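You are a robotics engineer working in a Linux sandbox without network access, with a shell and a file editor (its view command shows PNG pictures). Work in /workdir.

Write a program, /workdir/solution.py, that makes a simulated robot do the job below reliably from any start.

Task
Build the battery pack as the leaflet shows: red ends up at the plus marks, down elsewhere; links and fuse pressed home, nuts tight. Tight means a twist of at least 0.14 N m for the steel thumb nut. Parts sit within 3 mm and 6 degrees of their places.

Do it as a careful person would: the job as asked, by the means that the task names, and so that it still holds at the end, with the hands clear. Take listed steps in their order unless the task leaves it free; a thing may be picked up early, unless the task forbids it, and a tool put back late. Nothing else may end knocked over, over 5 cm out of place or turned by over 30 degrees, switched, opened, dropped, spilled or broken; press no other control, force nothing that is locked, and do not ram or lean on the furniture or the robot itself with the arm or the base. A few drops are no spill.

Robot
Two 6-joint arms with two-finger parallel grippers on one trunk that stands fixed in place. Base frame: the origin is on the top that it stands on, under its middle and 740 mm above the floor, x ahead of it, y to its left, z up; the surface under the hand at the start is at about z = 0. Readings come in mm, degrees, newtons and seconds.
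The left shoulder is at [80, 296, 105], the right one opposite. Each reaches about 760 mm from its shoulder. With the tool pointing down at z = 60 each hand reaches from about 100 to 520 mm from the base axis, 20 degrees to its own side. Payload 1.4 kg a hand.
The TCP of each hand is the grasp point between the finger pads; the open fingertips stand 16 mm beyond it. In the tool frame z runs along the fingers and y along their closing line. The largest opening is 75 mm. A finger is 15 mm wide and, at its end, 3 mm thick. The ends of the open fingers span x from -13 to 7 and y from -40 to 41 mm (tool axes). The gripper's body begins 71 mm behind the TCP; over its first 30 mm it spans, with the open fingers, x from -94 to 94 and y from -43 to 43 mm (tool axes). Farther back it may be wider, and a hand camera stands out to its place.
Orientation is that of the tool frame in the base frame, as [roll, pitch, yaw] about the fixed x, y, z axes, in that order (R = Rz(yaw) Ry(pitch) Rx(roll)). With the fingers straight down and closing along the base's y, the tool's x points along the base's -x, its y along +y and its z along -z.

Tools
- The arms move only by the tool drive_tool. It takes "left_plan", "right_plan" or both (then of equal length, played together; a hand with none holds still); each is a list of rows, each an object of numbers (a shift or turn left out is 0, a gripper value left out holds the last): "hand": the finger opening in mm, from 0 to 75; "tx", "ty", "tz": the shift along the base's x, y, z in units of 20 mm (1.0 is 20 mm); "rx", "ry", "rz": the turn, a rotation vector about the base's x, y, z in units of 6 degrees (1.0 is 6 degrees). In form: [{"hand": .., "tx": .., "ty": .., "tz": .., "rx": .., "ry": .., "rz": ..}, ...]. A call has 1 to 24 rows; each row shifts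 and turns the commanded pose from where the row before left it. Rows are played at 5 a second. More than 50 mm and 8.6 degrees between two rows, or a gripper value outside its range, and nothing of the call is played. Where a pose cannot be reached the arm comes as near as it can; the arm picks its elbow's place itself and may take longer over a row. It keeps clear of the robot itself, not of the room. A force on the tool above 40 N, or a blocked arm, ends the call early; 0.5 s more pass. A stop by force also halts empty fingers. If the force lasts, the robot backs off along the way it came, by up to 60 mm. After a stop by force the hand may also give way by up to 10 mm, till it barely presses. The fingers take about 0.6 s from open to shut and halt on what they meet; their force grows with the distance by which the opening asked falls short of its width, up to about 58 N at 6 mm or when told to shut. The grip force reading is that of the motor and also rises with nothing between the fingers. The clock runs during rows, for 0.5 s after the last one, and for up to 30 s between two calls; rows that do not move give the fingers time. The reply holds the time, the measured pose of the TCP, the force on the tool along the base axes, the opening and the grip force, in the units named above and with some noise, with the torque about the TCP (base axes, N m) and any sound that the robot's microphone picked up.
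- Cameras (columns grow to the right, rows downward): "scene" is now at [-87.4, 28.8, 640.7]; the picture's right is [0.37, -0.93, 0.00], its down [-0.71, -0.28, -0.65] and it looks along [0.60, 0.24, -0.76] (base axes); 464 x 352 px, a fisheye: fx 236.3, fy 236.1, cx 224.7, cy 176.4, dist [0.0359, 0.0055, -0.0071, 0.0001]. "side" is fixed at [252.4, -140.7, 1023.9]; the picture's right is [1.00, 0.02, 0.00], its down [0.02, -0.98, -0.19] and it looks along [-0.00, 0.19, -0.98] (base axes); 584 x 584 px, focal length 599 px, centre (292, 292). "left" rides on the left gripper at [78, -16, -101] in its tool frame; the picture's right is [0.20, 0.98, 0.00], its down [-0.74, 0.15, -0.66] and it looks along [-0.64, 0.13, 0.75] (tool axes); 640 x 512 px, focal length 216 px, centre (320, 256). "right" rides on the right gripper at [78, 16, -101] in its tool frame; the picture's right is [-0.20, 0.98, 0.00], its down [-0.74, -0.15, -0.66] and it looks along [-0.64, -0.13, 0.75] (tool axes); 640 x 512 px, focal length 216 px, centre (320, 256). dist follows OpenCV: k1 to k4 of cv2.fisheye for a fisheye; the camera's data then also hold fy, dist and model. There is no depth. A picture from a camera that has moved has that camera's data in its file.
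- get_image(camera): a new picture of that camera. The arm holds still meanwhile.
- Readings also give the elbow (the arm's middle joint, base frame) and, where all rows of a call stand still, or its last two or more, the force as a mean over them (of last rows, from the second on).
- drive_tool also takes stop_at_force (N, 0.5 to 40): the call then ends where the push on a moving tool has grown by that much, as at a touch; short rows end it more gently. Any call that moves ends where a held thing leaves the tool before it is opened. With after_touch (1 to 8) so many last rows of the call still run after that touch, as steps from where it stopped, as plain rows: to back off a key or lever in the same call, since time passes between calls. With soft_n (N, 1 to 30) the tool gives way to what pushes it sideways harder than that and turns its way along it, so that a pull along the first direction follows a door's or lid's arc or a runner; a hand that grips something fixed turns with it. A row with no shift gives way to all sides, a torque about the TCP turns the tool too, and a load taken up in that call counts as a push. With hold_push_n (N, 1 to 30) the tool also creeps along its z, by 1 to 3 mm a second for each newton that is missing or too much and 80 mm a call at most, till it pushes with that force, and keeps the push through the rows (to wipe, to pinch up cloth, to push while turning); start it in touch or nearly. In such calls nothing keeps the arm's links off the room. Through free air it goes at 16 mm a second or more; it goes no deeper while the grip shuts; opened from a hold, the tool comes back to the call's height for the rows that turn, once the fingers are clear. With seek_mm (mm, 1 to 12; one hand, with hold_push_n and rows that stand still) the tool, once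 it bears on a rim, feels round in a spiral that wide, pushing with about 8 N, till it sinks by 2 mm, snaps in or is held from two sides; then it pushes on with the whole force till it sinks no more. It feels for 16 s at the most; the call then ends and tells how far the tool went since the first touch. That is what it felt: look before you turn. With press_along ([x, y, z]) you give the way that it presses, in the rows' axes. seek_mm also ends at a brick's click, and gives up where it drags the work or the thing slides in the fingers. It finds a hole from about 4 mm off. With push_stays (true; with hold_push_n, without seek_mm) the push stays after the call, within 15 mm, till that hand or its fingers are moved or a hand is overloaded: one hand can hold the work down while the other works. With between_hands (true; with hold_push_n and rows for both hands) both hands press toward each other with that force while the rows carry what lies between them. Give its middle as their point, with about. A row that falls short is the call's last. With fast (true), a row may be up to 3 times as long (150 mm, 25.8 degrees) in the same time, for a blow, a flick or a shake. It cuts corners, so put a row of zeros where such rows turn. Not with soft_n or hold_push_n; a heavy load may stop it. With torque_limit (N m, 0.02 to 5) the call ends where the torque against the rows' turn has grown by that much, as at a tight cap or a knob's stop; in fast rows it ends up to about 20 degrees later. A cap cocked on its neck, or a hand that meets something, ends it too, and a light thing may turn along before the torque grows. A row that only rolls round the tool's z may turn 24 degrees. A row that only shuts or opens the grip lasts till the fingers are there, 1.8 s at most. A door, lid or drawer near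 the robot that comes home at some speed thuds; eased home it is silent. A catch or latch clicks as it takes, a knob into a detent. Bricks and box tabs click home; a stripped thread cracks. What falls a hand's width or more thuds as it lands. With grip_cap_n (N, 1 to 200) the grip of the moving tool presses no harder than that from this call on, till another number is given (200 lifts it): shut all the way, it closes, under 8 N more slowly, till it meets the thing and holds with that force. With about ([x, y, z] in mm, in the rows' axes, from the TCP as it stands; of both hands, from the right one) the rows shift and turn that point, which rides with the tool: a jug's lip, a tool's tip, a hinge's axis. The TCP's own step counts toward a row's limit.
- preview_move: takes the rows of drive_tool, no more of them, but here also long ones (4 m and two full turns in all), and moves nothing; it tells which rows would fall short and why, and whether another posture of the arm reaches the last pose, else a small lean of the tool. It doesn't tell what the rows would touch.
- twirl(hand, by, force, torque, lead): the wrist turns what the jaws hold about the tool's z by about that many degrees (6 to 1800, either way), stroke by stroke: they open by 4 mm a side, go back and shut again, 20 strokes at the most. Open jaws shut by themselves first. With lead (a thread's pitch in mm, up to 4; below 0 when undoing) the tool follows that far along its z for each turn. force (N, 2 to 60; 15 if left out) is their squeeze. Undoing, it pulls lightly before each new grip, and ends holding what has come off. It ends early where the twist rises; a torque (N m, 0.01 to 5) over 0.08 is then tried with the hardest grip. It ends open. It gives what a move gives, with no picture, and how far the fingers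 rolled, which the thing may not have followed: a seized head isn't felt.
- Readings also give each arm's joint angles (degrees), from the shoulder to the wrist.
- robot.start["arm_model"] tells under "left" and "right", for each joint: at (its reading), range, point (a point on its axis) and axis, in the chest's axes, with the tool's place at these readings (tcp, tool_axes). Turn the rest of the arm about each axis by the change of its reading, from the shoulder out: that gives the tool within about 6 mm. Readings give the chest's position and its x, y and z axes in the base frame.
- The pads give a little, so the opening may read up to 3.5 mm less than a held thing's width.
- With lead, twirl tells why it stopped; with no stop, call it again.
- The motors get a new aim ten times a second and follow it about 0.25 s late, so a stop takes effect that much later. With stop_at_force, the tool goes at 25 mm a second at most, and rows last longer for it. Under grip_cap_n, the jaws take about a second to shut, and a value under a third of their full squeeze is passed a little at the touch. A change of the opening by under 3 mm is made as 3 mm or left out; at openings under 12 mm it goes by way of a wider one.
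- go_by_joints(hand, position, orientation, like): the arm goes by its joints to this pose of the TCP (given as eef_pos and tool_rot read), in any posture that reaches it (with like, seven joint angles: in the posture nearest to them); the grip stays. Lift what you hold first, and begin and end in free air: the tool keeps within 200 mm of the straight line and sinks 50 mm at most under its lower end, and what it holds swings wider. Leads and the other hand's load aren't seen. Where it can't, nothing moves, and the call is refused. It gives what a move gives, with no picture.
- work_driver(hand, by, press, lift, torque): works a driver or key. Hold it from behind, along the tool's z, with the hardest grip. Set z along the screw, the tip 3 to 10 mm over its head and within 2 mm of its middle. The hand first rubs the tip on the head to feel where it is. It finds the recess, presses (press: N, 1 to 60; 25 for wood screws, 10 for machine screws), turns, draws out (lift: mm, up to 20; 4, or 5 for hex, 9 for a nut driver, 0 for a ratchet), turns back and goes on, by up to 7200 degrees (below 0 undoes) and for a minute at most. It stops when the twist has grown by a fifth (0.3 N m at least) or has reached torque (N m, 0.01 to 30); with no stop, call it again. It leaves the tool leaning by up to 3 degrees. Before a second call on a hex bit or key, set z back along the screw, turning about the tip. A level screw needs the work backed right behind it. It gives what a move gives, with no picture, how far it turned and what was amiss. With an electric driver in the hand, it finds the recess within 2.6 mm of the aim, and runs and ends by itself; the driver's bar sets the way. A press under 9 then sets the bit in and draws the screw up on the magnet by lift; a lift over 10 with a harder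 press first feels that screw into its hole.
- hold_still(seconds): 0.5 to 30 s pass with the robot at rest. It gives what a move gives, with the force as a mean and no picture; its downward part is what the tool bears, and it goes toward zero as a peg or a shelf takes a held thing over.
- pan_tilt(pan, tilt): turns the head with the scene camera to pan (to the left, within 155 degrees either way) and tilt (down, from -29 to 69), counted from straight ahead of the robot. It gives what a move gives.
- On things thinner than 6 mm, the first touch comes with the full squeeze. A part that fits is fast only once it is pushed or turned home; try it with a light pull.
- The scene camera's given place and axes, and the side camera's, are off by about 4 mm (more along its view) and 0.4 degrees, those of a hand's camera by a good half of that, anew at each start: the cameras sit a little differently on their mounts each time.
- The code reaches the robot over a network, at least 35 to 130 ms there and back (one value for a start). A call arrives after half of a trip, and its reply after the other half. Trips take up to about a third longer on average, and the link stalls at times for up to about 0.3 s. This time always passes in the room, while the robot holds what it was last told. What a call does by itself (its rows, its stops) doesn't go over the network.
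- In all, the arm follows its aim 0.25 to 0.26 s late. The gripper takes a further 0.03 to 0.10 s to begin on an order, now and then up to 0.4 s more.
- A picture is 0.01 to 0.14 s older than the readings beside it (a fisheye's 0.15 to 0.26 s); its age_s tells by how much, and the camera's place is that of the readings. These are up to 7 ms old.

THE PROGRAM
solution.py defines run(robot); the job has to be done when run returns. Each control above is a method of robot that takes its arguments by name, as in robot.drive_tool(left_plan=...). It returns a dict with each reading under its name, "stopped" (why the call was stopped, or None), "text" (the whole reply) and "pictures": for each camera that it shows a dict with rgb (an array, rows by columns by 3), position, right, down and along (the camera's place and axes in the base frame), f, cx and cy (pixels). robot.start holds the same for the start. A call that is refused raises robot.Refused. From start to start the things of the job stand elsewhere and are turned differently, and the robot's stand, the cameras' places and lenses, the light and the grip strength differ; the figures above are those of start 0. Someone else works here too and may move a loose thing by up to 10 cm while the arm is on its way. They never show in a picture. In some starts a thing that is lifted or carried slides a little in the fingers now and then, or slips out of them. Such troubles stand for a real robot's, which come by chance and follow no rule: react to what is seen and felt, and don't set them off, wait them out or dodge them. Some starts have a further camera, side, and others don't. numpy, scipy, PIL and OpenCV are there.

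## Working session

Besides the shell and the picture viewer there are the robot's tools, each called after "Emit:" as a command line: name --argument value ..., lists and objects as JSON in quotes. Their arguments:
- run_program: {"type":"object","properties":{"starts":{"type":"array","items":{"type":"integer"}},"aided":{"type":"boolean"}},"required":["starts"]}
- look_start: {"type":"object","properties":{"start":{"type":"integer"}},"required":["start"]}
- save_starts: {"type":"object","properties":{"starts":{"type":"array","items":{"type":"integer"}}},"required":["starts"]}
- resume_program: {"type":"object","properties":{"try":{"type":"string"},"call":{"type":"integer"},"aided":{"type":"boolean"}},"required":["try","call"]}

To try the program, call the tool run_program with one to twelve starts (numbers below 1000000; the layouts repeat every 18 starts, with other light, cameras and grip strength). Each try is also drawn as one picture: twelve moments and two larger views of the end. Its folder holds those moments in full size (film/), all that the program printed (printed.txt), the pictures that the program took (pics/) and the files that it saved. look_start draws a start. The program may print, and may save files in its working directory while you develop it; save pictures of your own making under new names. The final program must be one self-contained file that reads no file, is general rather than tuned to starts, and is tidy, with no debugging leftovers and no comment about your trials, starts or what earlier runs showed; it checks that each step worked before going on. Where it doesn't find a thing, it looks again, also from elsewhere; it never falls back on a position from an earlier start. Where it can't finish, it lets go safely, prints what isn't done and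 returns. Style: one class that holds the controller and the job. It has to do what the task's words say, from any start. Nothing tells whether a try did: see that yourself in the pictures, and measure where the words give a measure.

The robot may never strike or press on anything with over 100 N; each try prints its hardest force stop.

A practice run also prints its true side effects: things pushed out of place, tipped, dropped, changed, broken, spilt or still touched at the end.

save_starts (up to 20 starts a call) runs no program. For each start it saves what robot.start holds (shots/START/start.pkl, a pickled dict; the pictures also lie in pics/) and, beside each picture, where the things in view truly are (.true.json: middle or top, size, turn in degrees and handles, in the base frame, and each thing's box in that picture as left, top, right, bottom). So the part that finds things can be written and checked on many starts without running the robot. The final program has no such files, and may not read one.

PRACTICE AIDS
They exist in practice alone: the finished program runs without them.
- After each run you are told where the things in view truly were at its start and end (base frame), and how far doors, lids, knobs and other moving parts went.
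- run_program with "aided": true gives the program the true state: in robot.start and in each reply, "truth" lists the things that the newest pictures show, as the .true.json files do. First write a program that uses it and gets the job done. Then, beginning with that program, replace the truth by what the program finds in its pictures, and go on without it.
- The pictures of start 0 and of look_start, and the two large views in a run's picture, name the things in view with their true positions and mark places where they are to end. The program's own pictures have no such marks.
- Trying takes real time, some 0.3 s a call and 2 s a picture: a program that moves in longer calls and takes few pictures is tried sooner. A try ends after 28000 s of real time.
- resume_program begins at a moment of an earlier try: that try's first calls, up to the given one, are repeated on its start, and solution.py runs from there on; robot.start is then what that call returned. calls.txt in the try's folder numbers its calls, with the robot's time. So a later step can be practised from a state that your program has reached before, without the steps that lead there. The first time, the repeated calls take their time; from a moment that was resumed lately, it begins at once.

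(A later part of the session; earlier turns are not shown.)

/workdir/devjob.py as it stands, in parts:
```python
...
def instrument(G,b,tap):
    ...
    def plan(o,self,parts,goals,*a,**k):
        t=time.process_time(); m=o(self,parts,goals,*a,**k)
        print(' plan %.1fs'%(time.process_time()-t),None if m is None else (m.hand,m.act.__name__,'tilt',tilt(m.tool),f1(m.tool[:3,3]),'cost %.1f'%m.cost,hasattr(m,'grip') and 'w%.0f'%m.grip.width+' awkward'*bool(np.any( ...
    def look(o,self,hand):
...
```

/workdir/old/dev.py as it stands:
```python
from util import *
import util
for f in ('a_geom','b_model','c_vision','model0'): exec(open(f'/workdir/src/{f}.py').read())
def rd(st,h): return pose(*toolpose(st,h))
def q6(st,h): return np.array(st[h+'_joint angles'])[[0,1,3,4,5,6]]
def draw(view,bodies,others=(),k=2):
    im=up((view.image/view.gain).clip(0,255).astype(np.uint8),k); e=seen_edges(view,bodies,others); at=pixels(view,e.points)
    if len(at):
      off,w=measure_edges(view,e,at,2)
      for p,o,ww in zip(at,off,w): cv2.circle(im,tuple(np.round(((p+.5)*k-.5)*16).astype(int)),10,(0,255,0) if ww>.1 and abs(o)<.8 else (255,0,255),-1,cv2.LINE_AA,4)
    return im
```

```bash
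cd /workdir && python - <<'E'
import re
s=open('devjob.py').read()
s=s.replace("' awkward'*bool(m.grip.off.any())","' awkward'*bool(np.any(getattr(m.grip,'off',0)))")
open('devjob.py','w').write(s)
E
cat sm.py; grep -n "== call" runs/023_start37/out.txt | tail -8
```

```text
"""one-line-per-move summary: python sm.py run [from to]"""
import sys,re
run=sys.argv[1]; a,b=(int(x) for x in sys.argv[2:4]) if len(sys.argv)>2 else (0,10**9)
out=[];cur=None;last=None
for l in open(f'/workdir/runs/{run}/out.txt'):
    if l.startswith('== call'):
        p=l.split(); cur=int(p[2]); 
        if a<=cur<b: out.append(('\n' if (p[4],p[5])!=last else ' | ')+(p[4]+p[5]+': ')*((p[4],p[5])!=last)+p[2]); last=(p[4],p[5])
        continue
    if cur is None or not a<=cur<b: continue
    if l.startswith(' plan'):
        m=re.search(r"\('(.).*?', '(\w+)', 'tilt', (-?\d+)",l); out.append(' NONE' if not m else ' %s%s%s'%(m[1].upper(),{'pick':'p','hand_over':'x','put_down':'v','fit_in':'>'}.get(m[2],m[2]),m[3]))
    elif 'heard' in l: out.append(' *'+l.split('heard:')[1].strip()[:12])
    elif 'seek_mm' in l: out.append(' s')
    elif 'UNSURE' in l: out.append('?')
    elif l.startswith(' detect'): out.append(' {'+l.split(' ',4)[-1].strip()[:60]+'}')
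    elif l[0] not in ' \n' and not re.match(r'(left|right|time|chest|head|fingers|strokes|stops)',l): out.append(' !'+l.strip().replace('the ','')[:48])
print(''.join(out))
991:== call 1147 t=1560 fuse 1 cpu 141
994:== call 1147 t=1560 fuse 1 cpu 150
997:== call 1147 t=1560 fuse 1 cpu 160
1000:== call 1147 t=1560 fuse 1 cpu 169
1003:== call 1147 t=1560 fuse 1 cpu 178
1006:== call 1147 t=1560 fuse 1 cpu 187
1009:== call 1147 t=1560 fuse 1 cpu 196
1012:== call 1147 t=1560 fuse 1 cpu 205
```

```bash
cd /workdir && python sm.py 023_start37; grep -n "nut\|fuse" runs/023_start37/out.txt | grep "== call"| head -20
```

```text
cell4: 50 Lp10 | 64 L>10
cell3: 81 Lp20 | 96 L>20
cell2: 115 Lp20 | 134 L>20
cell1: 154 Rp20 | 168 R>20
cell4: 203 Lp10 | 214 Lx97 | 234 R>35
cell3: 255 Lp10 | 266 Lx97 | 284 R>10
cell2: 304 Lp20 | 323 Lx87 | 340 R>9
cell1: 377 Lp0 | 394 Lx92 | 417 R>19
holder1: 441 Lp10 | 453 L>10
link4: 475 Rp0 | 489 Rx-42 | 511 L>10 *snap
link3: 528 Rp24 | 542 Rx73 | 560 L>10 *snap
link2: 594 Rp-20 | 608 Rx-50 | 629 L>10 *snap
link1: 647 Rp-7 | 659 Rx89 | 683 L>-20 *snap
spacer2: 725 Rp10 | 740 R>10
spacer1: 762 Rp20 | 774 R>20
board1: 793 Lp20 | 810 L>20
nut2: 829 Rp10 | 841 R>10
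nut1: 948 Rp10 | 965 R>10
fuse1: 1136 Rp0 | 1147 NONE !Trying anew: no way to handle fuse. | 1147 NONE !Trying anew: no way to handle fuse. | 1147 NONE !Trying anew: no way to handle fuse. | 1147 NONE !Trying anew: no way to handle fuse. | 1147 NONE !Trying anew: no way to handle fuse. | 1147 NONE !Trying anew: no way to handle fuse. | 1147 NONE !Trying anew: no way to handle fuse. | 1147 NONE !Trying anew: no way to handle fuse. !Not done: fuse.
754:== call 829 t=1051 nut 2 cpu 125
769:== call 841 t=1066 nut 2 cpu 128
838:== call 948 t=1268 nut 1 cpu 132
854:== call 965 t=1281 nut 1 cpu 133
976:== call 1136 t=1544 fuse 1 cpu 138
991:== call 1147 t=1560 fuse 1 cpu 141
994:== call 1147 t=1560 fuse 1 cpu 150
997:== call 1147 t=1560 fuse 1 cpu 160
1000:== call 1147 t=1560 fuse 1 cpu 169
1003:== call 1147 t=1560 fuse 1 cpu 178
1006:== call 1147 t=1560 fuse 1 cpu 187
1009:== call 1147 t=1560 fuse 1 cpu 196
1012:== call 1147 t=1560 fuse 1 cpu 205
```

```bash
cd /workdir && sed -n '769,837p;976,996p' runs/023_start37/out.txt | cut -c1-170
```

```text
== call 841 t=1066 nut 2 cpu 128
 plan 0.1s ('right', 'fit_in', 'tilt', 10, '[-0.6 -72.4 117.8]', 'cost 2.0', False)
  look 269 r sure 0.91/450 [0.2 -0.7 -0.0 0.0 -0.0 0.1] tcp [-1.7 -72.3 135.2]
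   load e0.93/42 o0.66 slip [-0.0 0.0 0.0 -0.0 -0.0 0.0] w18.1 at [-1.0 -72.0 114.9] z [-0.3 0.2] yaw 29.5 
   settle 5 [-1.1 0.1 7.9] -> [0.1 0.2 0.1] 0.3deg
  look 270 r sure 0.91/446 [0.5 -0.2 0.3 0.0 0.1 0.0] tcp [-0.7 -72.5 126.9]
   load e0.92/41 o0.66 slip [-0.0 0.0 0.0 0.0 0.0 0.0] w18.1 at [-0.1 -72.2 106.7] z [-0.1 0.0] yaw 30.2 
  look 271 r sure 0.92/435 [-0.2 -0.1 -0.5 -0.0 0.0 0.0] tcp [-0.9 -72.7 123.0]
   load e0.92/44 o0.58 slip [-0.0 -0.0 -0.0 0.0 -0.0 -0.0] w18.1 at [-0.3 -72.3 102.8] z [-0.1 -0.0] yaw 30.2 
   roll (np.float64(-7.5), np.float64(-97.5)) {'torque_limit': 0.15} by -97 [-0.16, -0.11, 0.08] None
   drive 853 {} 28.0 0.9s went [-0.9 0.0 -0.6] F [0.2 -1.0 1.9] w27.9 g0
  look 272 r sure 0.87/536 [0.2 -0.7 0.1 0.1 0.3 -0.0] tcp [1.8 -69.6 121.3]
   settle 1 [0.8 2.8 -1.9] -> [-0.1 -0.2 -0.3] 0.3deg
   drive 858 {} 0.0 0.9s went [-0.3 -0.1 0.4] F [-2.3 -0.9 0.8] w18.1 g58
   roll (np.float64(120.0), np.float64(-97.5)) {'torque_limit': 0.15} by 136 [0.09, -0.07, 0.06] None
   drive 861 {} 28.0 1.0s went [0.2 0.9 1.8] F [-1.4 -1.5 -1.0] w27.9 g0
  look 273 r sure 0.87/530 [-0.1 -0.4 0.5 0.0 0.2 -0.1] tcp [1.3 -70.6 121.8]
   settle 5 [0.3 1.8 -1.0] -> [-0.0 -0.3 -0.0] 0.3deg
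   drive 870 {} 0.0 1.0s went [-0.1 0.5 -0.0] F [0.9 -0.6 0.6] w18.1 g58
   roll (np.float64(120.0), np.float64(-97.5)) {'torque_limit': 0.15} by 135 [-0.07, 0.15, 0.07] None
   drive 873 {} 28.0 1.0s went [0.0 -0.7 -0.3] F [-2.3 -0.9 -1.4] w27.9 g0
  look 274 r sure 0.86/532 [1.1 0.2 0.1 0.1 0.2 0.1] tcp [2.2 -72.0 122.1]
   settle 1 [1.2 0.4 -0.1] -> [0.6 -0.2 0.2] 0.2deg
   drive 878 {} 0.0 1.0s went [-0.3 -0.3 -0.3] F [1.6 2.4 2.4] w18.1 g58
   roll (np.float64(120.0), np.float64(-97.5)) {'torque_limit': 0.15} by 136 [-0.02, -0.07, 0.04] None
   drive 881 {} 28.0 0.9s went [-0.1 0.4 0.8] F [3.3 2.2 1.0] w27.9 g0
  look 275 r sure 0.87/540 [-0.3 -0.1 0.5 -0.1 0.2 -0.2] tcp [1.8 -71.7 121.5]
   settle 2 [0.8 0.7 -0.2] -> [-0.6 -0.2 -0.3] 0.1deg
   drive 887 {} 0.0 1.0s went [-0.2 -0.1 0.1] F [-1.2 -1.0 0.7] w18.1 g58
   roll (np.float64(120.0), np.float64(-97.5)) {'torque_limit': 0.15} by 136 [0.0, -0.07, 0.08] None
   drive 890 {} 28.0 1.0s went [0.4 0.3 0.7] F [-0.1 -0.7 -1.9] w27.9 g0
  look 276 r sure 0.86/532 [-0.1 0.3 0.2 -0.0 0.2 0.0] tcp [1.0 -71.7 121.7]
   drive 894 {} 0.0 1.1s went [-0.6 -0.9 0.3] F [1.1 2.8 0.3] w18.1 g58
   roll (np.float64(120.0), np.float64(-97.5)) {'torque_limit': 0.15} by 136 [-0.02, -0.1, 0.08] None
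   drive 897 {} 28.0 1.0s went [-0.5 0.2 -0.4] F [1.8 1.4 1.1] w27.9 g0
  look 277 r sure 0.86/533 [0.5 -0.2 0.3 0.1 0.1 0.0] tcp [1.6 -70.1 120.8]
   settle 1 [0.6 2.3 0.0] -> [-0.1 0.8 -0.1] 0.4deg
   drive 902 {} 0.0 0.9s went [-0.4 -1.4 0.1] F [-0.4 1.2 0.4] w18.1 g58
   roll (np.float64(120.0), np.float64(-97.5)) {'torque_limit': 0.15} by 136 [0.04, -0.09, 0.08] None
   drive 905 {} 28.0 0.9s went [0.1 -0.1 0.1] F [1.7 1.1 -1.2] w27.9 g0
  look 278 r sure 0.86/541 [1.3 -0.2 -0.0 0.2 0.2 0.1] tcp [1.8 -70.6 120.9]
   settle 3 [0.8 1.8 0.6] -> [-0.4 -0.5 -0.2] 0.1deg
   drive 912 {} 0.0 1.0s went [0.2 0.0 0.3] F [-1.4 -1.5 0.3] w18.1 g58
   roll (np.float64(120.0), np.float64(-97.5)) {'torque_limit': 0.15} by 136 [0.05, -0.1, 0.06] None
   drive 915 {} 28.0 1.0s went [0.5 -0.4 0.1] F [-1.0 -0.1 -1.2] w27.9 g0
  look 279 r sure 0.86/532 [1.1 -0.0 0.2 0.1 0.1 0.1] tcp [1.7 -70.5 120.5]
   settle 1 [0.8 1.9 0.7] -> [0.4 0.4 -0.5] 0.6deg
   drive 920 {} 0.0 0.9s went [-0.3 -0.6 0.1] F [-3.1 -3.2 -0.4] w17.8 g58
   roll (np.float64(120.0), np.float64(-97.5)) {'torque_limit': 0.15} by 136 [0.1, -0.12, 0.09] None
   drive 923 {} 28.0 0.9s went [0.1 -0.0 0.1] F [0.8 1.3 -0.7] w27.9 g0
  look 280 r sure 0.87/541 [-0.2 -0.2 0.6 -0.0 0.2 -0.1] tcp [0.1 -70.0 120.2]
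   settle 3 [-0.9 2.4 1.0] -> [0.6 -0.2 0.1] 0.2deg
   drive 930 {} 0.0 0.9s went [-0.5 -0.4 0.0] F [-0.3 0.4 1.2] w17.8 g58
   roll (np.float64(120.0), np.float64(-97.5)) {'torque_limit': 0.15} by 136 [-0.13, -0.05, 0.09] None
   drive 933 {} 28.0 0.9s went [0.8 0.2 0.1] F [0.5 1.1 0.7] w27.9 g0
  look 281 r sure 0.87/531 [-0.4 -0.4 0.3 -0.0 0.2 -0.2] tcp [0.5 -70.0 119.0]
   settle 2 [-0.4 2.4 0.2] -> [0.3 -0.1 -0.4] 0.4deg
   drive 939 {} 0.0 0.9s went [-0.3 -0.1 -0.0] F [0.3 2.4 -0.2] w18.1 g58
   [940 drive_tool] stopped in row 7 (right hand): the torque grew by the amount asked; the commanded pose is now the measured one
   roll (np.float64(120.0), np.float64(-97.5)) {'torque_limit': 0.15} by -45 [-0.02, 0.05, -0.09] stopped in row 7 (right hand): the torque grew by the amount asked; the 
   drive 941 {} 28.0 1.0s went [-0.1 0.1 -0.0] F [-0.4 -0.1 -0.5] w28.1 g0
  look 282 r sure 0.87/538 [0.7 -0.4 0.6 0.1 0.1 0.0] tcp [0.7 -72.0 117.9]
   drive 944 {} 0.0 1.2s went [-0.5 -0.8 0.5] F [2.2 2.4 3.2] w18.1 g58
   [945 drive_tool] stopped in row 6 (right hand): the torque grew by the amount asked; the commanded pose is now the measured one
   roll (np.float64(120.0), np.float64(82.5)) {'torque_limit': 0.22} by -7 [0.1, 0.03, -0.03] stopped in row 6 (right hand): the torque grew by the amount asked; the comm
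   tight True
   drive 946 {} 25.0 1.0s went [-0.1 0.1 -0.0] F [-0.3 -0.2 0.2] w25.0 g0
  look 283 r sure 0.87/516 [0.5 -0.4 0.4 0.1 0.2 0.0] tcp [0.1 -72.0 149.9]
   standing nut e0.87/80 o0.85 FAR [-0.1 -0.1 1.0] 1.4deg 
== call 1136 t=1544 fuse 1 cpu 138
 plan 2.0s ('right', 'pick', 'tilt', 0, '[-63.7 -180.9 27.3]', 'cost 11.4', 'w18')
  look 315 r sure 0.86/188 [0.4 -0.5 0.1 0.1 0.1 -0.0] tcp [-64.2 -180.2 59.7]
   sight fuse OK e0.88/85 o0.91 moved [-0.0 0.2 -0.0] 0.5deg 
   settle 1 [-0.4 0.6 18.4] -> [-0.3 -0.6 0.5] 0.4deg
  look 316 r sure 0.87/170 [0.2 0.1 0.3 -0.1 0.1 -0.0] tcp [-64.0 -181.2 41.4]
   sight fuse OK e0.86/85 o0.89 moved [-0.0 0.1 -0.0] 0.0deg 
   settle 1 [-0.2 -0.5 14.2] -> [0.1 -0.4 -0.2] 0.4deg
  look 317 r sure 0.87/149 [-0.1 -0.1 0.5 0.0 0.1 0.2] tcp [-63.8 -181.1 26.6]
   sight fuse OK e0.90/85 o0.88 moved [0.0 0.1 -0.0] 0.2deg 
   drive 1144 {} 0.0 1.2s went [0.9 -1.1 0.3] F [-1.4 0.1 -0.1] w17.6 g58
  look 318 r sure 0.87/163 [1.3 -0.1 0.4 -0.1 0.1 -0.2] tcp [-63.6 -181.0 26.6]
   load e0.69/43 o0.75 FAR slip [-1.4 -0.0 -0.9 0.0 2.4 -0.0] w17.6 at [-65.7 -181.1 13.4] z [52.4 23.3] yaw 114.0 
  look 319 r sure 0.88/198 [-0.2 0.3 0.4 -0.1 0.1 0.2] tcp [-63.2 -181.0 56.7]
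   load e0.77/44 o0.85 slip [-0.1 -0.0 -0.1 -0.0 -0.0 0.0] w17.6 at [-65.3 -181.1 43.6] z [52.4 23.3] yaw 113.9 
== call 1147 t=1560 fuse 1 cpu 141
 plan 9.1s None
Trying anew: no way to handle the fuse.
== call 1147 t=1560 fuse 1 cpu 150
 plan 9.5s None
Trying anew: no way to handle the fuse.
```

```bash
cd /workdir && grep -n "ramp\|tight\|heard" runs/023_start40/out.txt | cut -c1-150 | tail -24; for k in 38 39 40 42 44 14; do echo "--- $k"; python sm.py 023_start$k; done; cat runs/023_start43/out.txt | head -20
```

```text
531:   [661 drive_tool] heard: snap
595:   [731 drive_tool] heard: snap
651:   [788 drive_tool] heard: snap
710:   [850 drive_tool] heard: snap
919:   tight True
920:   ramp 0 [0.1, -0.07, 0.27] [0.4, 0.4, 1.2] -52.3
921:   ramp 1 [0.04, 0.04, 0.3] [4.2, 2.1, 2.8] -54.5
922:   ramp 2 [0.06, 0.09, 0.29] [3.9, 1.0, 2.3] -56.6
923:   ramp 3 [0.05, -0.17, 0.16] [-1.3, -1.1, 0.4] -59.2
924:   ramp 4 [0.02, 0.18, 0.34] [4.1, 1.9, 2.1] -61.3
925:   ramp 5 [0.04, 0.22, 0.36] [3.2, 1.7, 2.8] -63.8
926:   ramp 6 [-0.04, 0.29, 0.36] [3.6, 2.4, 2.8] -65.8
927:   ramp 7 [0.06, 0.18, 0.38] [2.8, 1.2, 2.3] -68.2
928:   ramp 8 [0.02, 0.13, 0.4] [-1.9, -2.3, 0.3] -70.5
929:   ramp 9 [0.08, 0.08, 0.4] [-0.1, -0.3, 1.1] -72.8
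930:   ramp 10 [-0.01, 0.18, 0.46] [2.5, 2.3, 1.2] -75.0
931:   ramp 11 [0.02, 0.19, 0.48] [-2.0, -3.0, 0.0] -77.4
932:   ramp 12 [-0.09, 0.19, 0.49] [1.0, 1.6, 0.4] -79.7
933:   ramp 13 [0.0, 0.16, 0.46] [-3.6, -2.6, 0.7] -82.2
--- 38

cell4: 49 Rp20 | 68 R>20
cell3: 87 Lp20 | 104 L>20
cell2: 122 Lp20 | 139 L>20 s
cell1: 177 Rp20 | 200 R>20
cell4: 224 Lp-10 | 242 Lx95 | 261 R>20
cell3: 295 Lp10 | 312 Lx-92 | 339 R>20
cell2: 377 Lp-10 | 396 Lx90 | 415 R>19
cell1: 442 Lp-10 | 460 Lx85 | 484 R>20
holder1: 504 Rp10 | 517 R>10
link4: 533 Rp10 | 550 Rx47 | 568 L>20 *snap
link3: 580 Rp-20 | 594 Rx-49 | 613 L>10 *snap
link2: 635 Rp10 | 651 Rx45 | 669 L>20 *snap
link1: 706 Lp38 !Trying anew: way to link is blocked. | 712 Rp11 | 730 Rx46 | 752 L>-10 *snap s
spacer2: 785 Lp20 | 807 L>20
spacer1: 842 Lp40 | 860 L>40 s
board1: 883 Rp20 | 905 R>20
nut2: 918 Rp10 | 935 R>10
nut1: 1053? {3s nu[114 -144 10]0.71} !Trying anew: a nut had to be looked for again. | 1100 Rp25????? | 1111 !Traceback (most recent call last): !AttributeError: 'types.SimpleNamespace' object h
--- 39

cell4: 52 Rp20 | 68 R>20 s
cell3: 93 Rp20 | 109 R>20
cell2: 143 Rp20 | 161 R>20
cell1: 186 Rp20 | 198 R>20 s
cell4: 224 Lp10 | 241 Lx88 | 266 R>35
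cell3: 279 Lp20 | 292 Lx84 | 312 R>10
cell2: 339 Lp20 | 351 Lx95 | 370 R>20 *thud !Trying anew: cell is not in right hand. {1s ce[37 91 20]0.70t} | 379 Lp20 | 392 Lx-96 | 414 R>20 s
cell1: 437 Rp20 | 451 Rx-50 | 476 L>35
holder1: 497 Rp10 | 516 R>10
link4: 537 Rp-10????? | 553 !Traceback (most recent call last): !AttributeError: 'types.SimpleNamespace' object h
--- 40

cell4: 51 Rp20 | 74 R>20
cell3: 98 Lp20 | 116 L>20
cell2: 150 Lp20 | 163 L>20
cell1: 189 Lp20 | 203 L>20
cell4: 239 Lp0 | 254 Lx-95 | 273 R>20
cell3: 294 Lp0 | 312 Lx28 | 331 R>19
cell2: 354 Lp0????? | 365 Lx25 | 386 R>10
cell1: 415 Lp-10 | 436 Lx93 | 457 R>20
holder1: 476 Rp10 | 495 R>10
link4: 532 Rp0 | 549 Rv5 !Trying anew: link did not stay as it was put. {1s li[-189 -59 10]0.82} | 565 Lp10 | 587 Lv5 !Trying anew: link did not stay as it was put. {1s li[-171 92 10]0.82t} | 600 Lp-3 | 614 Lx93 | 634 R>20 *snap
link3: 666 Rp20 | 685 Rx57 | 706 L>20 *snap
link2: 736 Lp21 | 753 Lx-45 | 774 R>10 *snap
link1: 793 Rp-13 | 805 Rx58 | 825 L>10 *snap
spacer2: 855 Rp20??? | 870 R>20
spacer1: 888 Rp40 | 903 R>40
board1: 947 Rp20 | 963 R>20
nut2: 980 Rp10 | 1001 R>10
nut1: 1133 Rp25????? | 1151 !Traceback (most recent call last): !AttributeError: 'types.SimpleNamespace' object h
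--- 42

cell4: 50 Rp20 | 69 R>20
cell3: 92 Lp20 | 107 L>19 s
cell2: 134 Lp20 | 151 L>20
cell1: 191 Rp20 | 212 R>20
cell4: 246 Lp0 | 261 Lx45 | 283 R>10
cell3: 319 Lp0 | 332 Lx35 | 349 R>19
cell2: 369 Lp-10 | 388 Lx96 | 406 R>35
cell1: 438 Rp30????? | 457 Rx-42 | 476 L>35
holder1: 513 Rp10 | 532 R>10
link4: 562 Rp0 | 577 Rx-48 | 597 L>20 *snap
link3: 626 Lp-20 | 642 Lx-40 | 665 R>11 *snap
link2: 694 Rp-20 | 710 !Traceback (most recent call last): !AttributeError: 'types.SimpleNamespace' object h
--- 44

cell4: 52 Lp20 | 65 L>20
cell3: 84 Lp20 | 99 L>20
cell2: 118 Lp10 | 131 L>10
cell1: 155 Lp20 | 168 L>20
cell4: 192 Lp10 | 204 Lx86 | 219 R>34
cell3: 259 Lp0 | 271 Lx-55 | 294 R>35
cell2: 319 Lp20 | 337 Lx-75 | 358 R>36
cell1: 376 Lp-10 | 390 !Traceback (most recent call last): !AttributeError: 'types.SimpleNamespace' object h
--- 14

cell4: 52 Lp10 | 62 L>10
cell3: 92 Lp10 | 110 L>10
cell2: 134 Lp20 | 149 L>20 s
cell1: 177 Lp-10 | 196 L>-10
cell4: 213 Lp0????? | 223 Lx-28 | 239 R>20
cell3: 273 Rp40 | 290 Rx-72 | 308 L>10
cell2: 331 Lp0 | 349 Lx-65 | 364 R>35
cell1: 384? {2s ce[110 138 9]0.71t} !Trying anew: a cell had to be looked for again. | 432 Lp19 !Trying anew: cell is not in left hand. {1s ce[105 137 20]0.74t} | 451 Lp24 !Trying anew: cell is not where it was. {1s ce[107 137 19]0.60t} | 463 Lp29?? !Trying anew: cell is not where it was.? {1s ce[105 137 20]0.66t} | 477 Lp35 !Trying anew: cell is not where it was. {1s ce[104 137 18]0.63t} | 487 Lp38? !Trying anew: cell is not where it was. {1s ce[107 137 20]0.61t} | 497 Lp32 !Trying anew: cell is not where it was.? {1s ce[105 137 20]0.64t} | 509 Lp33? !Trying anew: cell is not where it was. {1s ce[108 137 18]0.60t} | 522 Lp37? !Trying anew: cell is not where it was.? {1s ce[105 137 19]0.67t} | 532 Lp38 !Trying anew: cell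 is not where it was. {1s ce[105 137 19]0.69t} | 542 Lp21 !Trying anew: cell is not where it was. {1s ce[107 137 20]0.60t} | 557 Lp41 !Trying anew: cell is not where it was.? {1s ce[105 137 20]0.68t} | 567 Lp24 !Trying anew: cell is not where it was. {1s ce[105 137 20]0.72t} | 587 Lp40 !Trying anew: cell is not where it was. {1s ce[105 137 20]0.71t} !Not done: cells, red end down; cell holder; link
Traceback (most recent call last):
  File "/workdir/devlog.py", line 21, in run
    try: fn(tap)
         ~~^^^^^
  File "solution.py", line 2420, in run
    def run(robot): job(globals(),robot)
                    ~~~^^^^^^^^^^^^^^^^^
  File "/workdir/devjob.py", line 90, in job
    b.__init__(robot); instrument(G,b,robot); b.prepare()
                                              ~~~~~~~~~^^
  File "solution.py", line 2330, in prepare
    views = self.survey(20)
  File "solution.py", line 1772, in survey
    self.park(hand)
    ~~~~~~~~~^^^^^^
  File "solution.py", line 1658, in park
    self.travel(hand, PARKED)
    ~~~~~~~~~~~^^^^^^^^^^^^^^
  File "solution.py", line 1627, in travel
    stops = [arm.q] + self.route(hand, goal, widest)
```

```bash
cd /workdir && awk '/== call 384/,/== call 477/' runs/023_start14/out.txt | grep -v "^  look.* sure" | cut -c1-150 | head -50; cat lk.py
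```

```text
== call 384 t=500 cell 1 cpu 70
  look 127 l UNSURE 0.00/0 [-0.3 -0.7 -0.2 0.1 -0.0 -0.0] tcp [-208.9 335.3 111.3]
 detect 20 views 2s ce[110 138 9]0.71t
Trying anew: a cell had to be looked for again.
== call 432 t=596 cell 1 cpu 75
 plan 0.2s ('left', 'pick', 'tilt', 19, '[117.0 138.1 19.5]', 'cost 8.7', 'w18')
   sight cell OK e0.71/106 o0.65 moved [0.1 -0.4 0.0] 0.1deg ERR [-0.3 -0.3 0.6]
   settle 1 [1.4 -1.0 19.5] -> [-0.5 0.2 1.3] 0.2deg
   sight cell OK e0.58/106 o0.63 moved [0.0 -0.1 -0.0] 0.1deg ERR [-0.3 -0.4 0.6]
   settle 1 [-0.1 0.2 15.6] -> [-0.6 -0.1 -0.6] 0.2deg
   sight cell OK e0.55/101 o0.56 moved [0.0 0.0 -0.0] 0.4deg ERR [-0.2 -0.6 0.6]
   settle 4 [-0.6 0.2 -1.3] -> [0.2 0.2 -0.4] 0.3deg
   drive 443 {} 0.0 0.9s went [-0.5 -0.1 0.1] F [3.5 0.1 -0.2] w17.1 g50
   load e0.70/35 o0.43 slip [-0.0 0.0 -0.1 -0.0 -0.3 -0.0] w17.1 at [110.0 136.8 8.9] z [56.4 -0.3] yaw -0.6 ERR [-0.0 -0.4 0.5]
   [445 drive_tool] stopped in row 4 (left hand): the held thing left the tool; the commanded pose is now the measured one
Trying anew: the cell is not in the left hand.
 detect 3 views 1s ce[105 137 20]0.74t
== call 451 t=621 cell 1 cpu 78
 plan 0.2s ('left', 'pick', 'tilt', 24, '[113.0 138.9 27.6]', 'cost 10.1', 'w18')
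   sight cell OK e0.48/117 o0.44 moved [-0.0 -0.0 0.0] 0.2deg ERR [-0.4 0.4 0.4]
   settle 1 [-1.3 -0.7 18.0] -> [0.3 0.6 1.0] 0.3deg
   sight cell NO e0.33/113 o0.36 BAD moved [-0.0 0.0 0.0] 0.0deg ERR [-0.4 0.4 0.4]
Trying anew: the cell is not where it was.
 detect 3 views 1s ce[107 137 19]0.60t
== call 463 t=641 cell 1 cpu 80
 plan 0.3s ('left', 'pick', 'tilt', 29, '[136.4 136.8 22.3]', 'cost 10.0', 'w18')
   sight cell OK e0.52/114 o0.47 moved [-0.1 -0.3 -0.0] 0.5deg ERR [1.9 0.3 -0.8]
   settle 1 [-1.0 -0.6 20.3] -> [-0.3 1.1 -0.2] 0.4deg
  look 158 l UNSURE 0.82/46 [0.3 -1.2 0.5 -0.1 -0.0 0.1] tcp [135.9 136.1 35.5]
   sight cell OK e0.52/106 o0.27 FAR moved [-1.1 0.9 0.0] 0.5deg ERR [0.8 1.3 -0.5]
   settle 1 [0.8 -1.2 13.0] -> [-0.3 0.2 -0.5] 0.1deg
  look 159 l UNSURE 0.82/46 [-0.2 -0.4 0.2 0.1 -0.1 0.0] tcp [135.0 137.1 21.9]
   sight cell NO e0.57/77 o0.14 BAD moved [0.0 0.3 0.1] 0.1deg ERR [0.8 1.3 -0.5]
Trying anew: the cell is not where it was.
  look 160 l UNSURE 0.98/41 [-0.1 -0.5 0.2 0.1 -0.0 0.1] tcp [124.8 142.4 69.8]
 detect 3 views 1s ce[105 137 20]0.66t
== call 477 t=664 cell 1 cpu 82
"""python lk.py run_dir pic pic ... : crops of looks with model overlay -> v/tmp.png"""
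from dev import *
import sys
def looks(d):
    out={}
    f=open(glob.glob(f'/workdir/runs/{d}')[0]+'/looks.pkl','rb')
    while True:
        try: v=pickle.load(f)
        except EOFError: return out
        out[v.pic]=v
def get(d,k,cache={}):
    if d not in cache: cache[d]=looks(d)
    v=cache[d][k]; D=glob.glob(f'/workdir/runs/{d}')[0]
    v.image=np.array(Image.open([f for f in sorted(glob.glob(f'{D}/pics/*.png'),key=lambda f:int(os.path.basename(f).split('_')[0])) if '/000_' not in f][k-1]).convert('RGB')).astype(np.float32)
    v.own=[(gripper_shape(round(v.width)),v.tool)]; v.bodies=[(SHAPES[a],f) for a,f in v.parts]
    v.load=[(SHAPES[v.held[0]],v.tool@v.held[1])] if v.held else []
    v.marks=[(f,np.eye(4)) for f in [base_shape(PLUS_LAYOUT)]+FIXTURE]; v.table=[(TABLE,np.eye(4))]+[(f,np.eye(4)) for f in FITTINGS]
    return v
def draw(v,crop=None,k=2):
    im=up(show(v,.8),k); e=seen_edges(v,v.marks+v.bodies+v.load,v.table)
    for p in pixels(v,e.points): cv2.circle(im,(int((p[0]+.5)*k),int((p[1]+.5)*k)),1,(0,255,0),-1)
    if crop:
        c=pixels(v,apply(v.tool,(0,0,18))); x,y=(int(np.clip(a-crop,0,m-2*crop)*k) for a,m in zip(c,(640,512))); im=im[y:y+2*crop*k,x:x+2*crop*k]
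    im=np.ascontiguousarray(im); cv2.putText(im,str(v.pic),(3,14),0,.5,(255,255,0),1); return im
if __name__=='__main__':
    crop=int(os.environ.get('C',100)); k=int(os.environ.get('Z',2))
    ims=[draw(get(sys.argv[1],int(a)),crop,k) for a in sys.argv[2:]]
    save('tmp',mosaic(ims,min(len(ims),int(os.environ.get('COLS',3)))))
```

```bash
cd /workdir && cat src/c2_find.py
```

```text
# ---------------------------------------------------------------- finding parts

WORK_LOW, WORK_HIGH = np.array([-390.0, -560, 0]), np.array([300.0, 580, 125])
LEVELS = (0.0, PLATE_TOP, 18.0, 22.0)
SIDEWAYS, UPSIDE_DOWN, UPRIGHT = spin(x=90), spin(x=180), np.eye(4)
LEANING = [spin(x=52), spin(x=130), spin(y=28) @ SIDEWAYS, spin(y=-28) @ SIDEWAYS]


def looks(paint, anchor, size, rests, slack):
    """How a kind is searched for: the paint, place and size of a telling blob, and its ways to lie.

    A part that seems within slack degrees of lying flat is also tried flat.
    """
    return SimpleNamespace(paint=paint, anchor=np.array(anchor, float), size=size, rests=rests, slack=slack)


LOOKS = {"holder": looks("white", (0, 0, 6), (35, 150), [UPRIGHT], 8),
         "board": looks("green", (0, 0, 2), (20, 120), [UPRIGHT, spin(y=25), spin(y=-25)], 8),
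         "cell": looks("red", (0, 0, 60), (5, 26), [UPRIGHT, SIDEWAYS, UPSIDE_DOWN], 15),
         "link": looks("orange", (0, 0, 4), (9, 45), [SIDEWAYS, UPSIDE_DOWN, UPRIGHT] + LEANING, 15),
         "fuse": looks("fuse", (0, 0, 4), (6, 24), [SIDEWAYS, UPSIDE_DOWN] + LEANING, 20),
         "spacer": looks("black", (0, 0, 7), (7, 20), [UPRIGHT, SIDEWAYS], 25),
         "nut": looks("steel", (0, 0, 9), (7, 26), [UPRIGHT, SIDEWAYS, UPSIDE_DOWN], 20)}


def middle_of(form):
    return (form.least + form.most) / 2


def ways_to_lie(kind, step):
    upright_rod = [SHAPES[kind].round.all() and abs(rest[2, 2]) > 0.99 for rest in LOOKS[kind].rests]
    return np.array([spin(z=heading) @ rest for rest, any_heading in zip(LOOKS[kind].rests, upright_rod)
                     for heading in ([0] if any_heading else range(0, 360, step))])


def paint_map(view):
    """The paint of each pixel; the view also gets the slope of its brightness."""
    if not hasattr(view, "paints"):
        colours = view.image / view.gain.astype(np.float32)
        view.paints = classify(colours)
        level = cv2.GaussianBlur(np.log(colours[..., 0] + colours[..., 1] + 30), (0, 0), 0.9)
        view.slope = np.dstack(np.gradient(level)[::-1])
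    return view.paints


def corners(solid):
    if not solid.round:
        return np.array(list(itertools.product(*zip(solid.low, solid.high))))
    ring = np.exp(2j * np.pi * np.arange(10) / 10) * (solid.high[0] - solid.low[0]) / 1.92
    middle = (solid.low + solid.high) / 2
    return np.vstack([np.c_[middle[0] + ring.real, middle[1] + ring.imag, np.full(10, z)]
                      for z in (solid.low[2], solid.high[2])])


def known_map(view, bodies, paint):
    """Where the bodies cover the view: their range in each pixel, and the pixels that may have this paint."""
    reach, explained = np.full(view.image.shape[:2], 1e5, np.float32), np.zeros(view.image.shape[:2], np.uint8)
    kin = {"black": ("black", "pit", "shade", "hand", "fins", "white", "green"), "white": ("white", "paper"),
           "steel": tuple(PAINT), "red": ("red", "orange"), "orange": ("red", "orange")}.get(paint, (paint,))
    eye, drawn = view.frame[:3, 3], []
    for form, frame in bodies:
        for solid in form.solids:
            points = apply(frame, corners(solid))
            if ((points - eye) @ view.frame[:3, 2]).min() > 8:
                hull = cv2.convexHull(np.round(pixels(view, points)).astype(np.int32))
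                drawn.append((np.linalg.norm(points.mean(0) - eye), hull, solid.paint))
    for distance, hull, own in sorted(drawn, key=lambda entry: -entry[0]):
        cv2.fillConvexPoly(reach, hull, float(distance))
        if own in kin:
            cv2.fillConvexPoly(explained, hull, 1)
    return reach, cv2.dilate(explained, np.ones((5, 5) if paint == "steel" else (3, 3))) > 0


def steel_map(view):
    """Pixels that may show steel: grey ones on the mat and uneven ones on the smooth plate."""
    places = np.dstack(np.meshgrid(*map(np.arange, view.image.shape[1::-1])))
    plate, inner, outer = FIXTURE[0], True, False
    for height in (0, PLATE_TOP):
        off = (np.abs(on_level(view, places, height) - middle_of(plate)) - (plate.most - plate.least) / 2)[..., :2].max(2)
        inner, outer = (off < -3) & inner | (height == 0), (off < 2.5) | outer
    grey = np.isin(paint_map(view), [CODE["plate"], CODE["white"]])
    return grey & np.where(inner, np.linalg.norm(view.slope, axis=2) > 0.028, ~outer)


def evidence(view, bodies, paint):
    """The blobs of a paint that no known body explains, as a map and as a list of centres and sizes."""
    reach, explained = known_map(view, bodies + view.own, paint)
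    mask = ((steel_map(view) if paint == "steel" else paint_map(view) == CODE[paint]) & ~explained).astype(np.uint8)
    if paint in ("steel", "green", "white"):
        mask = cv2.morphologyEx(mask, cv2.MORPH_CLOSE, np.ones((7, 7)))
    outlines = [line for line in cv2.findContours(mask, cv2.RETR_EXTERNAL, cv2.CHAIN_APPROX_SIMPLE)[0]
                if cv2.contourArea(line) > 4]
    filled = cv2.drawContours(np.zeros_like(mask), outlines, -1, 1, cv2.FILLED)
    moments = [cv2.moments(line) for line in outlines]
    return SimpleNamespace(view=view, reach=reach, explained=explained, gaps={},
                           depth=cv2.distanceTransform(filled, cv2.DIST_L2, 3),
                           blobs=[(m["m10"] / m["m00"], m["m01"] / m["m00"], m["m00"] ** 0.5 + 1) for m in moments])


def lookup(proof, points):
    """Rows and columns of world points in a view, and whether the view should show them."""
    view = proof.view
    at = pixels(view, points)
    shown = in_picture(view, at, 1)
    column, row = np.moveaxis(np.where(shown[..., None], np.round(at), 0).astype(int), -1, 0)
    return row, column, shown & (proof.reach[row, column] > np.linalg.norm(points - view.frame[:3, 3], axis=-1) - 6)


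def seeds(kind, proofs, free):
    """Places, best first, at which the rays through a kind's blobs meet in several views."""
    top = 32 if kind == "nut" else WORK_HIGH[2]
    heights, lines, (least, most) = np.arange(2.0, top, 2), [], LOOKS[kind].size
    for proof in proofs:
        view = proof.view
        for x, y, size in proof.blobs:
            line = on_level(view, np.tile((x, y), (len(heights), 1)), heights)
            depth = (line - view.frame[:3, 3]) @ view.frame[:3, 2]
            fits = (size * depth > least * view.f) & (size * depth < 1.4 * most * view.f)
            fits &= ((line > WORK_LOW) & (line < WORK_HIGH)).all(1)
            if fits.any():
                lines.append(np.where(fits[:, None], line, 1e4))
    if not lines:
        return
    lines = np.array(lines)
    votes, hits, chances = np.zeros((3,) + lines.shape[:2])
    for proof in proofs:
        row, column, shown = lookup(proof, lines)
        depth = proof.depth[row, column]
        weight = shown * np.minimum(1, 250 / np.linalg.norm(lines - proof.view.frame[:3, 3], axis=2)) ** 3
        hits, chances = hits + shown * (depth > 0), chances + weight
        votes += weight * np.where(depth > 0, 1 + 0.08 * np.minimum(depth, 6), np.where(proof.explained[row, column], 0, -0.7))
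    votes = np.where((hits >= 2) & (lines[..., 0] < 5e3), votes / (chances + 1), -9)
    best, found = votes.argmax(1), []
    for k in np.argsort(-votes.max(1)):
        point = lines[k, best[k]]
        if votes[k, best[k]] > 0.15 and all(np.linalg.norm(point - other) > 0.45 * most for other in found) and free(point):
            found.append(point)
            yield point


@functools.lru_cache(maxsize=None)
def probes(kind):
    """Points just under the skin of a kind, for each paint by which it is known."""
    form, found = SHAPES[kind], {}
    inset = form.points - np.clip(form.points - ((form.low + form.high) / 2)[form.owner], -0.5, 0.5)
    for paint in {form.paint[0], *np.intersect1d(form.paint, VIVID)}:
        points = inset[(form.paint[form.owner] == paint) & form.bulky[form.owner]]
        found[paint] = points[np.random.default_rng(0).permutation(len(points))[:48 if paint == form.paint[0] else 12]]
    return found


def agreement(kind, proofs, frames, reach):
    """For each pose of a part, how near to its paints (within about reach mm) the views show it: 0 to 1.

    Of two poses that lie within the paint, the one that fills more of it counts for more.
    """
    merits, area = [], 0.0
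    for paint, points in probes(kind).items():
        points, main = apply(frames, points), paint == SHAPES[kind].paint[0]
        for proof in proofs:
            view = proof.view
            if paint not in proof.gaps:
                alike = np.isin(view.paints, list(probes(kind)) if main else paint)
                proof.gaps[paint] = cv2.distanceTransform((~alike).astype(np.uint8), cv2.DIST_L2, 3)
            row, column, shown = lookup(proof, points)
            way = frames[0, :3, 3] - view.frame[:3, 3]
            gap = proof.gaps[paint][row, column] * np.linalg.norm(way) / view.f
            merits.append(np.where(shown, 1 / (1 + gap / reach), 0.65))
            if main:
                across = (points - points.mean(1, keepdims=True)) @ axes(way, (1, 0.1, 0))[:, :2]
                area = area + np.sqrt(1 + np.abs(np.linalg.det(across.transpose(0, 2, 1) @ across)))
    return np.hstack(merits).mean(1) * (area / area.max()) ** (0 if SHAPES[kind].round.all() else 0.25)


def set_down(form, frame, count=1):
    """The pose raised or lowered so that the part stands on the nearest levels of the workplace."""
    lowest = apply(frame, form.points)[:, 2].min() - 0.15
    return [moved(frame, (0, 0, level - lowest)) for level in sorted(LEVELS, key=lambda level: abs(level - lowest))[:count]]


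def poses_by_paint(kind, seed, proofs, flat, random):
    """Likely poses of a coloured part: its ways to lie at the seed are jostled, and the best live on."""
    form = SHAPES[kind]
    middle, size = pose(middle_of(form)), np.max(form.most - form.least)
    frames = pose(seed) @ ways_to_lie(kind, 15) @ pose(-LOOKS[kind].anchor)
    if flat:
        frames = np.array([low for frame in frames if np.abs(frame[2, :3]).max() > 0.99 for low in set_down(form, frame, 2)])
    frames = frames @ middle
    spread = np.array([2 + 0.15 * size, 2 + 0.15 * size, 0, 0, 0, 8] if flat else [2 + 0.1 * size] * 2 + [3, 8, 8, 8])
    for scale, survivors in zip(np.geomspace(1, 0.1, 9), (36, 24, 16, 12, 10, 8, 8, 6, 6)):
        count = 800 // len(frames) + 1
        moves = scale * spread * random.normal(size=(count, 6)) * (random.random((count, 6)) < 0.6)
        moves[0] = 0
        tries = np.repeat(frames[:, None], count, 1)
        tries[..., :3, :3] = Rotation.from_rotvec(moves[:, 3:], degrees=True).as_matrix() @ tries[..., :3, :3]
        tries[..., :3, 3] += moves[:, :3]
        merit = agreement(kind, proofs, tries.reshape(-1, 4, 4) @ inverse(middle), 0.5 + 0.05 * scale * size)
        merit, kept = merit.reshape(len(frames), -1), []
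        for k in np.argsort(-merit.max(1)):
            frame = tries[k, merit[k].argmax()]
            alike = [abs(frame[2, 3] - other[2, 3]) < 3.5 and apart(frame, other)[1] < 22 for other in kept]
            if len(kept) < survivors and not any(alike) and merit[k].max() > merit.max() - 0.3 * scale - 0.08:
                kept.append(frame)
        frames = np.array(kept)
    return list(frames @ inverse(middle)) if merit.max() > 0.45 else []


def poses_by_edges(kind, seed, views, others):
    """Likely poses of a steel part: where, lying flat near the seed, its edges meet most contrast."""
    form, steps, found = SHAPES[kind], grid((7.5, 11), (7.5, 11), 0), []
    level = PLATE_TOP if distance_to(FIXTURE[0], np.array([[seed[0], seed[1], 8.0]]))[0] < 0 else 0.0
    for way in ways_to_lie(kind, 24):
        frame = set_down(form, pose((seed[0], seed[1], level + 8)) @ way @ pose(-LOOKS[kind].anchor))[0]
        contrast = []
        for view in views:
            edges = seen_edges(view, [(form, frame)], others)
            if len(edges.points):
                slope = sample(view.slope, pixels(view, edges.points + steps[:, None]))
                contrast.append(np.minimum(np.abs((slope * edges.normal).sum(2)), 0.07))
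        if contrast:
            merit = np.hstack(contrast).mean(1)
            found.append((merit.max(), moved(frame, steps[merit.argmax()])))
    return [frame for merit, frame in sorted(found, key=lambda entry: -entry[0])[:3] if merit > 0.02]


def overlap(kind, frame, views, others):
    """How well the part's paints and those in the views cover each other: 0 to 1."""
    form = SHAPES[kind]
    counts = {paint: np.zeros(2) for paint in probes(kind)}
    for view in views:
        at = pixels(view, apply(frame, form.points))
        margin = 0.12 * np.ptp(at, axis=0).max() + 1
        low, high = np.maximum(at.min(0) - margin, 0), np.minimum(at.max(0) + margin, np.array(view.image.shape[1::-1]) - 1)
        if (high - low).min() < 3:
            continue
        step = int(np.sqrt(np.prod(high - low) / 1500)) + 1
        places = np.dstack(np.meshgrid(*[np.arange(int(a), int(b), step) for a, b in zip(low, high)])).reshape(-1, 2)
        _, due, which = trace([(form, frame)] + others + view.own, view.frame[:3, 3], rays_of(view, places))
        seen, weight = paint_map(view)[places[:, 1], places[:, 0]], min(1, 500 / len(places))
        for paint in counts:
            steel = paint == CODE["steel"]
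            own, shown = (which == 0) & (due == paint), np.isin(seen, [CODE["plate"], CODE["white"]] if steel else paint)
            stray = shown & (due != paint) & (due == CODE["mat"] if steel else PALETTE[due].sum(1) > 200)
            counts[paint] += weight * np.array([(own & shown).sum(), own.sum() + 0.5 * stray.sum()])
    return np.mean([hit / (total + 3) for hit, total in counts.values()])


def views_of(point, radius, views, bodies, count):
    """The views that best show a ball about a point: near, whole, unhidden and from different sides."""
    ranked, ball = [], point + radius * np.vstack([np.zeros(3), np.eye(3)[:2], -np.eye(3)[:2]])
    for view in views:
        ways = ball - view.frame[:3, 3]
        ranges, inside = np.linalg.norm(ways, axis=1), in_picture(view, pixels(view, ball), 5)
        if inside[0]:
            shown = inside & (trace(bodies + view.own, view.frame[:3, 3], unit(ways))[0] > ranges - 12 - radius / 2)
            cost = (ways[0] @ view.frame[:3, 2] + 2 * ranges[0]) * (3 - 2 * shown.mean() + 0.3 * (not view.sure))
            ranked += [[cost, unit(ways[0]), view]] * bool(shown.any())
    chosen = []
    while ranked and len(chosen) < count:
        _, way, view = ranked.pop(int(np.argmin([entry[0] for entry in ranked])))
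        chosen.append(view)
        for entry in ranked:
            entry[0] *= 1 + 0.6 * np.exp(-np.sum((entry[1] - way) ** 2) / 0.3 ** 2)
    return chosen


def level_doubt(frame, across, height, tilt, heading):
    """Covariance, in a body's own axes, of doubts that are given in the world's."""
    return carry_cover(doubt(across, across, height, tilt, tilt, heading), pose(rotation=frame[:3, :3]))


def laid_flat(kind, frame):
    """The pose made level, if the part is near to resting on a level surface; else None."""
    form = SHAPES[kind]
    for rest in LOOKS[kind].rests:
        up = rest[2, :3] * (np.sign(rest[2, :3] @ frame[2, :3]) if abs(rest[2, 2]) < 0.01 or kind == "spacer" else 1)
        if form.round.all() and abs(rest[2, 2]) < 0.01:
            up = unit(frame[2, :3] * (1, 1, 0))
        if np.abs(rest[2, :3]).max() > 0.99 and up @ frame[2, :3] > np.cos(np.radians(LOOKS[kind].slack)):
            middle, lean = apply(frame, middle_of(form)), np.cross(frame[:3, :3] @ up, UP)
            level = pose(middle, turn(unit(lean) * np.degrees(np.arcsin(np.linalg.norm(lean))))) @ pose(-middle) @ frame
            flat = set_down(form, level)[0]
            return flat if apart(flat, level)[0] < 5 else None
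    return None


def fit_resting(kind, frame, views, others, spans, flat):
    """Fits a part that lies about to the views: flat on a level, or else in any pose."""
    form = SHAPES[kind]
    cover = level_doubt(frame, 4, 0.15, 0.15, 8) if flat else doubt(4, 8)
    found = align(views, [(form, frame)], others, frame, cover, spans)
    found.flat, found.overlap = flat, overlap(kind, found.frame, views, others)
    found.merit = (found.score + found.overlap) / 2 + 0.03 * flat
    return found


def refit(kind, frame, near, far, views, others, random):
    """Fits a part to views within the doubt near; or within the doubt far, if it clearly fits better so."""
    form, fits = SHAPES[kind], []
    tries = frame @ untwist(random.multivariate_normal(np.zeros(6), far, 500) * random.uniform(0.2, 2, (500, 1)))
    if kind in ("nut", "spacer"):
        start = best_shift(views[0], [(form, frame)], others, frame, twist(inverse(frame) @ tries) / 2, 1.5)
    else:
        screens = [body for body in others if body[0] is not TABLE and body[0] is not FIXTURE[0]]
        start = tries[agreement(kind, [evidence(view, screens, LOOKS[kind].paint) for view in views], tries, 1.0).argmax()]
    for cover, first, spans in ((near, frame, (4, 3, 2, 2)), (far, start, (7, 5, 4, 3, 2, 2))):
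        fit = align(views, [(form, frame)], others, frame, cover, spans, first, 12)
        fit.merit, fit.far = (fit.score + overlap(kind, fit.frame, views, others)) / 2, cover is far
        fit.good = fit.count >= 12 and fit.score > 0.15 and fit.merit > 0.37
        fits.append(fit)
    return max(fits, key=lambda fit: fit.merit + fit.good - 0.08 * fit.far)


def best_fit(kind, frames, views, others, spans, allowed):
    """The best of the fits from these poses, each also tried flat; None if there is none."""
    form, fits = SHAPES[kind], []
    for frame in frames:
        fits.append(fit_resting(kind, frame, views, others, spans, False))
        flat = laid_flat(kind, frame if np.abs(frame[2, :3]).max() > 0.9999 else fits[-1].frame)
        if flat is not None:
            fits.append(fit_resting(kind, flat, views, others, spans[1:], True))
    fits = [fit for fit in fits if fit.count > 25 and fit.overlap > 0.33 and allowed(apply(fit.frame, middle_of(form)))
            and -2.5 < clearance(apply(fit.frame, form.points)[None], np.zeros(len(form.points)), others)[0] < 9]
    return max(fits, key=lambda fit: fit.merit, default=None)


def search(kind, views, bodies, others, free, wanted, random):
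    """Up to so many parts of a kind, beside the known bodies, that the views show."""
    proofs, form, found = [evidence(view, bodies, LOOKS[kind].paint) for view in views], SHAPES[kind], []

    def vacant(point):
        return free(point) and all(distance_to(form, apply(inverse(fit.frame), [point]))[0] > 3 for fit in found)

    for seed in itertools.islice(seeds(kind, proofs, vacant), wanted + 10):
        known = others + [(form, fit.frame) for fit in found]
        best = views_of(seed, min(35, np.max(form.most - form.least) / 2), views, known, 4)
        if len(best) < 2:
            continue
        near, fit = [proof for proof in proofs if id(proof.view) in map(id, best)], None
        if kind == "nut":
            fit = best_fit(kind, poses_by_edges(kind, seed, best[:3], known), best, known, (3, 2, 2), vacant)
        for flat in (True, False):
            if kind != "nut" and (fit is None or fit.merit < 0.85):
                frames = poses_by_paint(kind, seed, near, flat, random)
                frames = sorted(frames, key=lambda frame: -overlap(kind, frame, best[:3], known))[:2]
                frames += [frame @ spin(z=180) for frame in frames[:1] if kind == "board"]
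                other = best_fit(kind, frames, best, known, (5, 4, 3, 2, 2), vacant)
                fit = other if fit is None or other is not None and other.merit > fit.merit else fit
        if fit is not None and fit.merit > {"nut": 0.66, "spacer": 0.55}.get(kind, 0.45):
            found.append(fit)
        if sum(fit.merit > 0.7 for fit in found) >= wanted:
            break
    return sorted(found, key=lambda fit: -fit.merit)[:wanted]


def plus_marks(views, bodies):
    """For each seat, whether the views show a red plus mark beside it."""
    marks = np.array([(np.sign(x) * MARK_X, y, BASE_TOP + 0.1) for x, y in SEATS])
    points, votes = (marks[:, None] + grid((2.6, 2), (2.6, 2), 0)).reshape(-1, 3), 0.0
    for view in views:
        at, ways = pixels(view, points), points - view.frame[:3, 3]
        ranges, colours = np.linalg.norm(ways, axis=1), sample(view.image, at) / view.gain
        shown = in_picture(view, at) & (trace(bodies + view.own, view.frame[:3, 3], unit(ways))[0] > ranges - 2)
        votes = votes + view.sure * shown * (0.8 * colours[:, 0] - colours[:, 1]) / ranges ** 2
    return list(votes.reshape(len(SEATS), -1).sum(1) > 0)


def leaflet_in(views):
    """The pose of the leaflet's stand, from the line where its paper meets the mat; None if unseen."""
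    x, y = np.meshgrid(np.arange(136.0, 216, 2), np.arange(-300.0, 301, 10))
    points, paper = np.stack([x, y, 0 * x], -1), np.zeros(x.shape)
    for view in views:
        at = pixels(view, points)
        shown = in_picture(view, at)
        seen = paint_map(view)[tuple(np.where(shown[..., None], np.round(at), 0).astype(int)[..., ::-1].transpose(2, 0, 1))]
        paper += shown * (np.isin(seen, [CODE["white"], CODE["plate"]]) * 1.0 - (seen == CODE["mat"]))
    paper = np.clip(paper, -2, 2)
    tries = [(foot, slope, middle) for foot in range(142, 205, 2) for slope in np.linspace(-0.12, 0.12, 17)
             for middle in range(-80, 81, 10)]
    merit = [(paper * (np.abs(y - middle) < 210) * (x > foot - slope * (y - middle))).sum() for foot, slope, middle in tries]
    foot, slope, middle = tries[int(np.argmax(merit))]
    return shift(foot - 1, middle) @ spin(z=np.degrees(slope)) @ spin(y=14) if max(merit) > 300 else None
```

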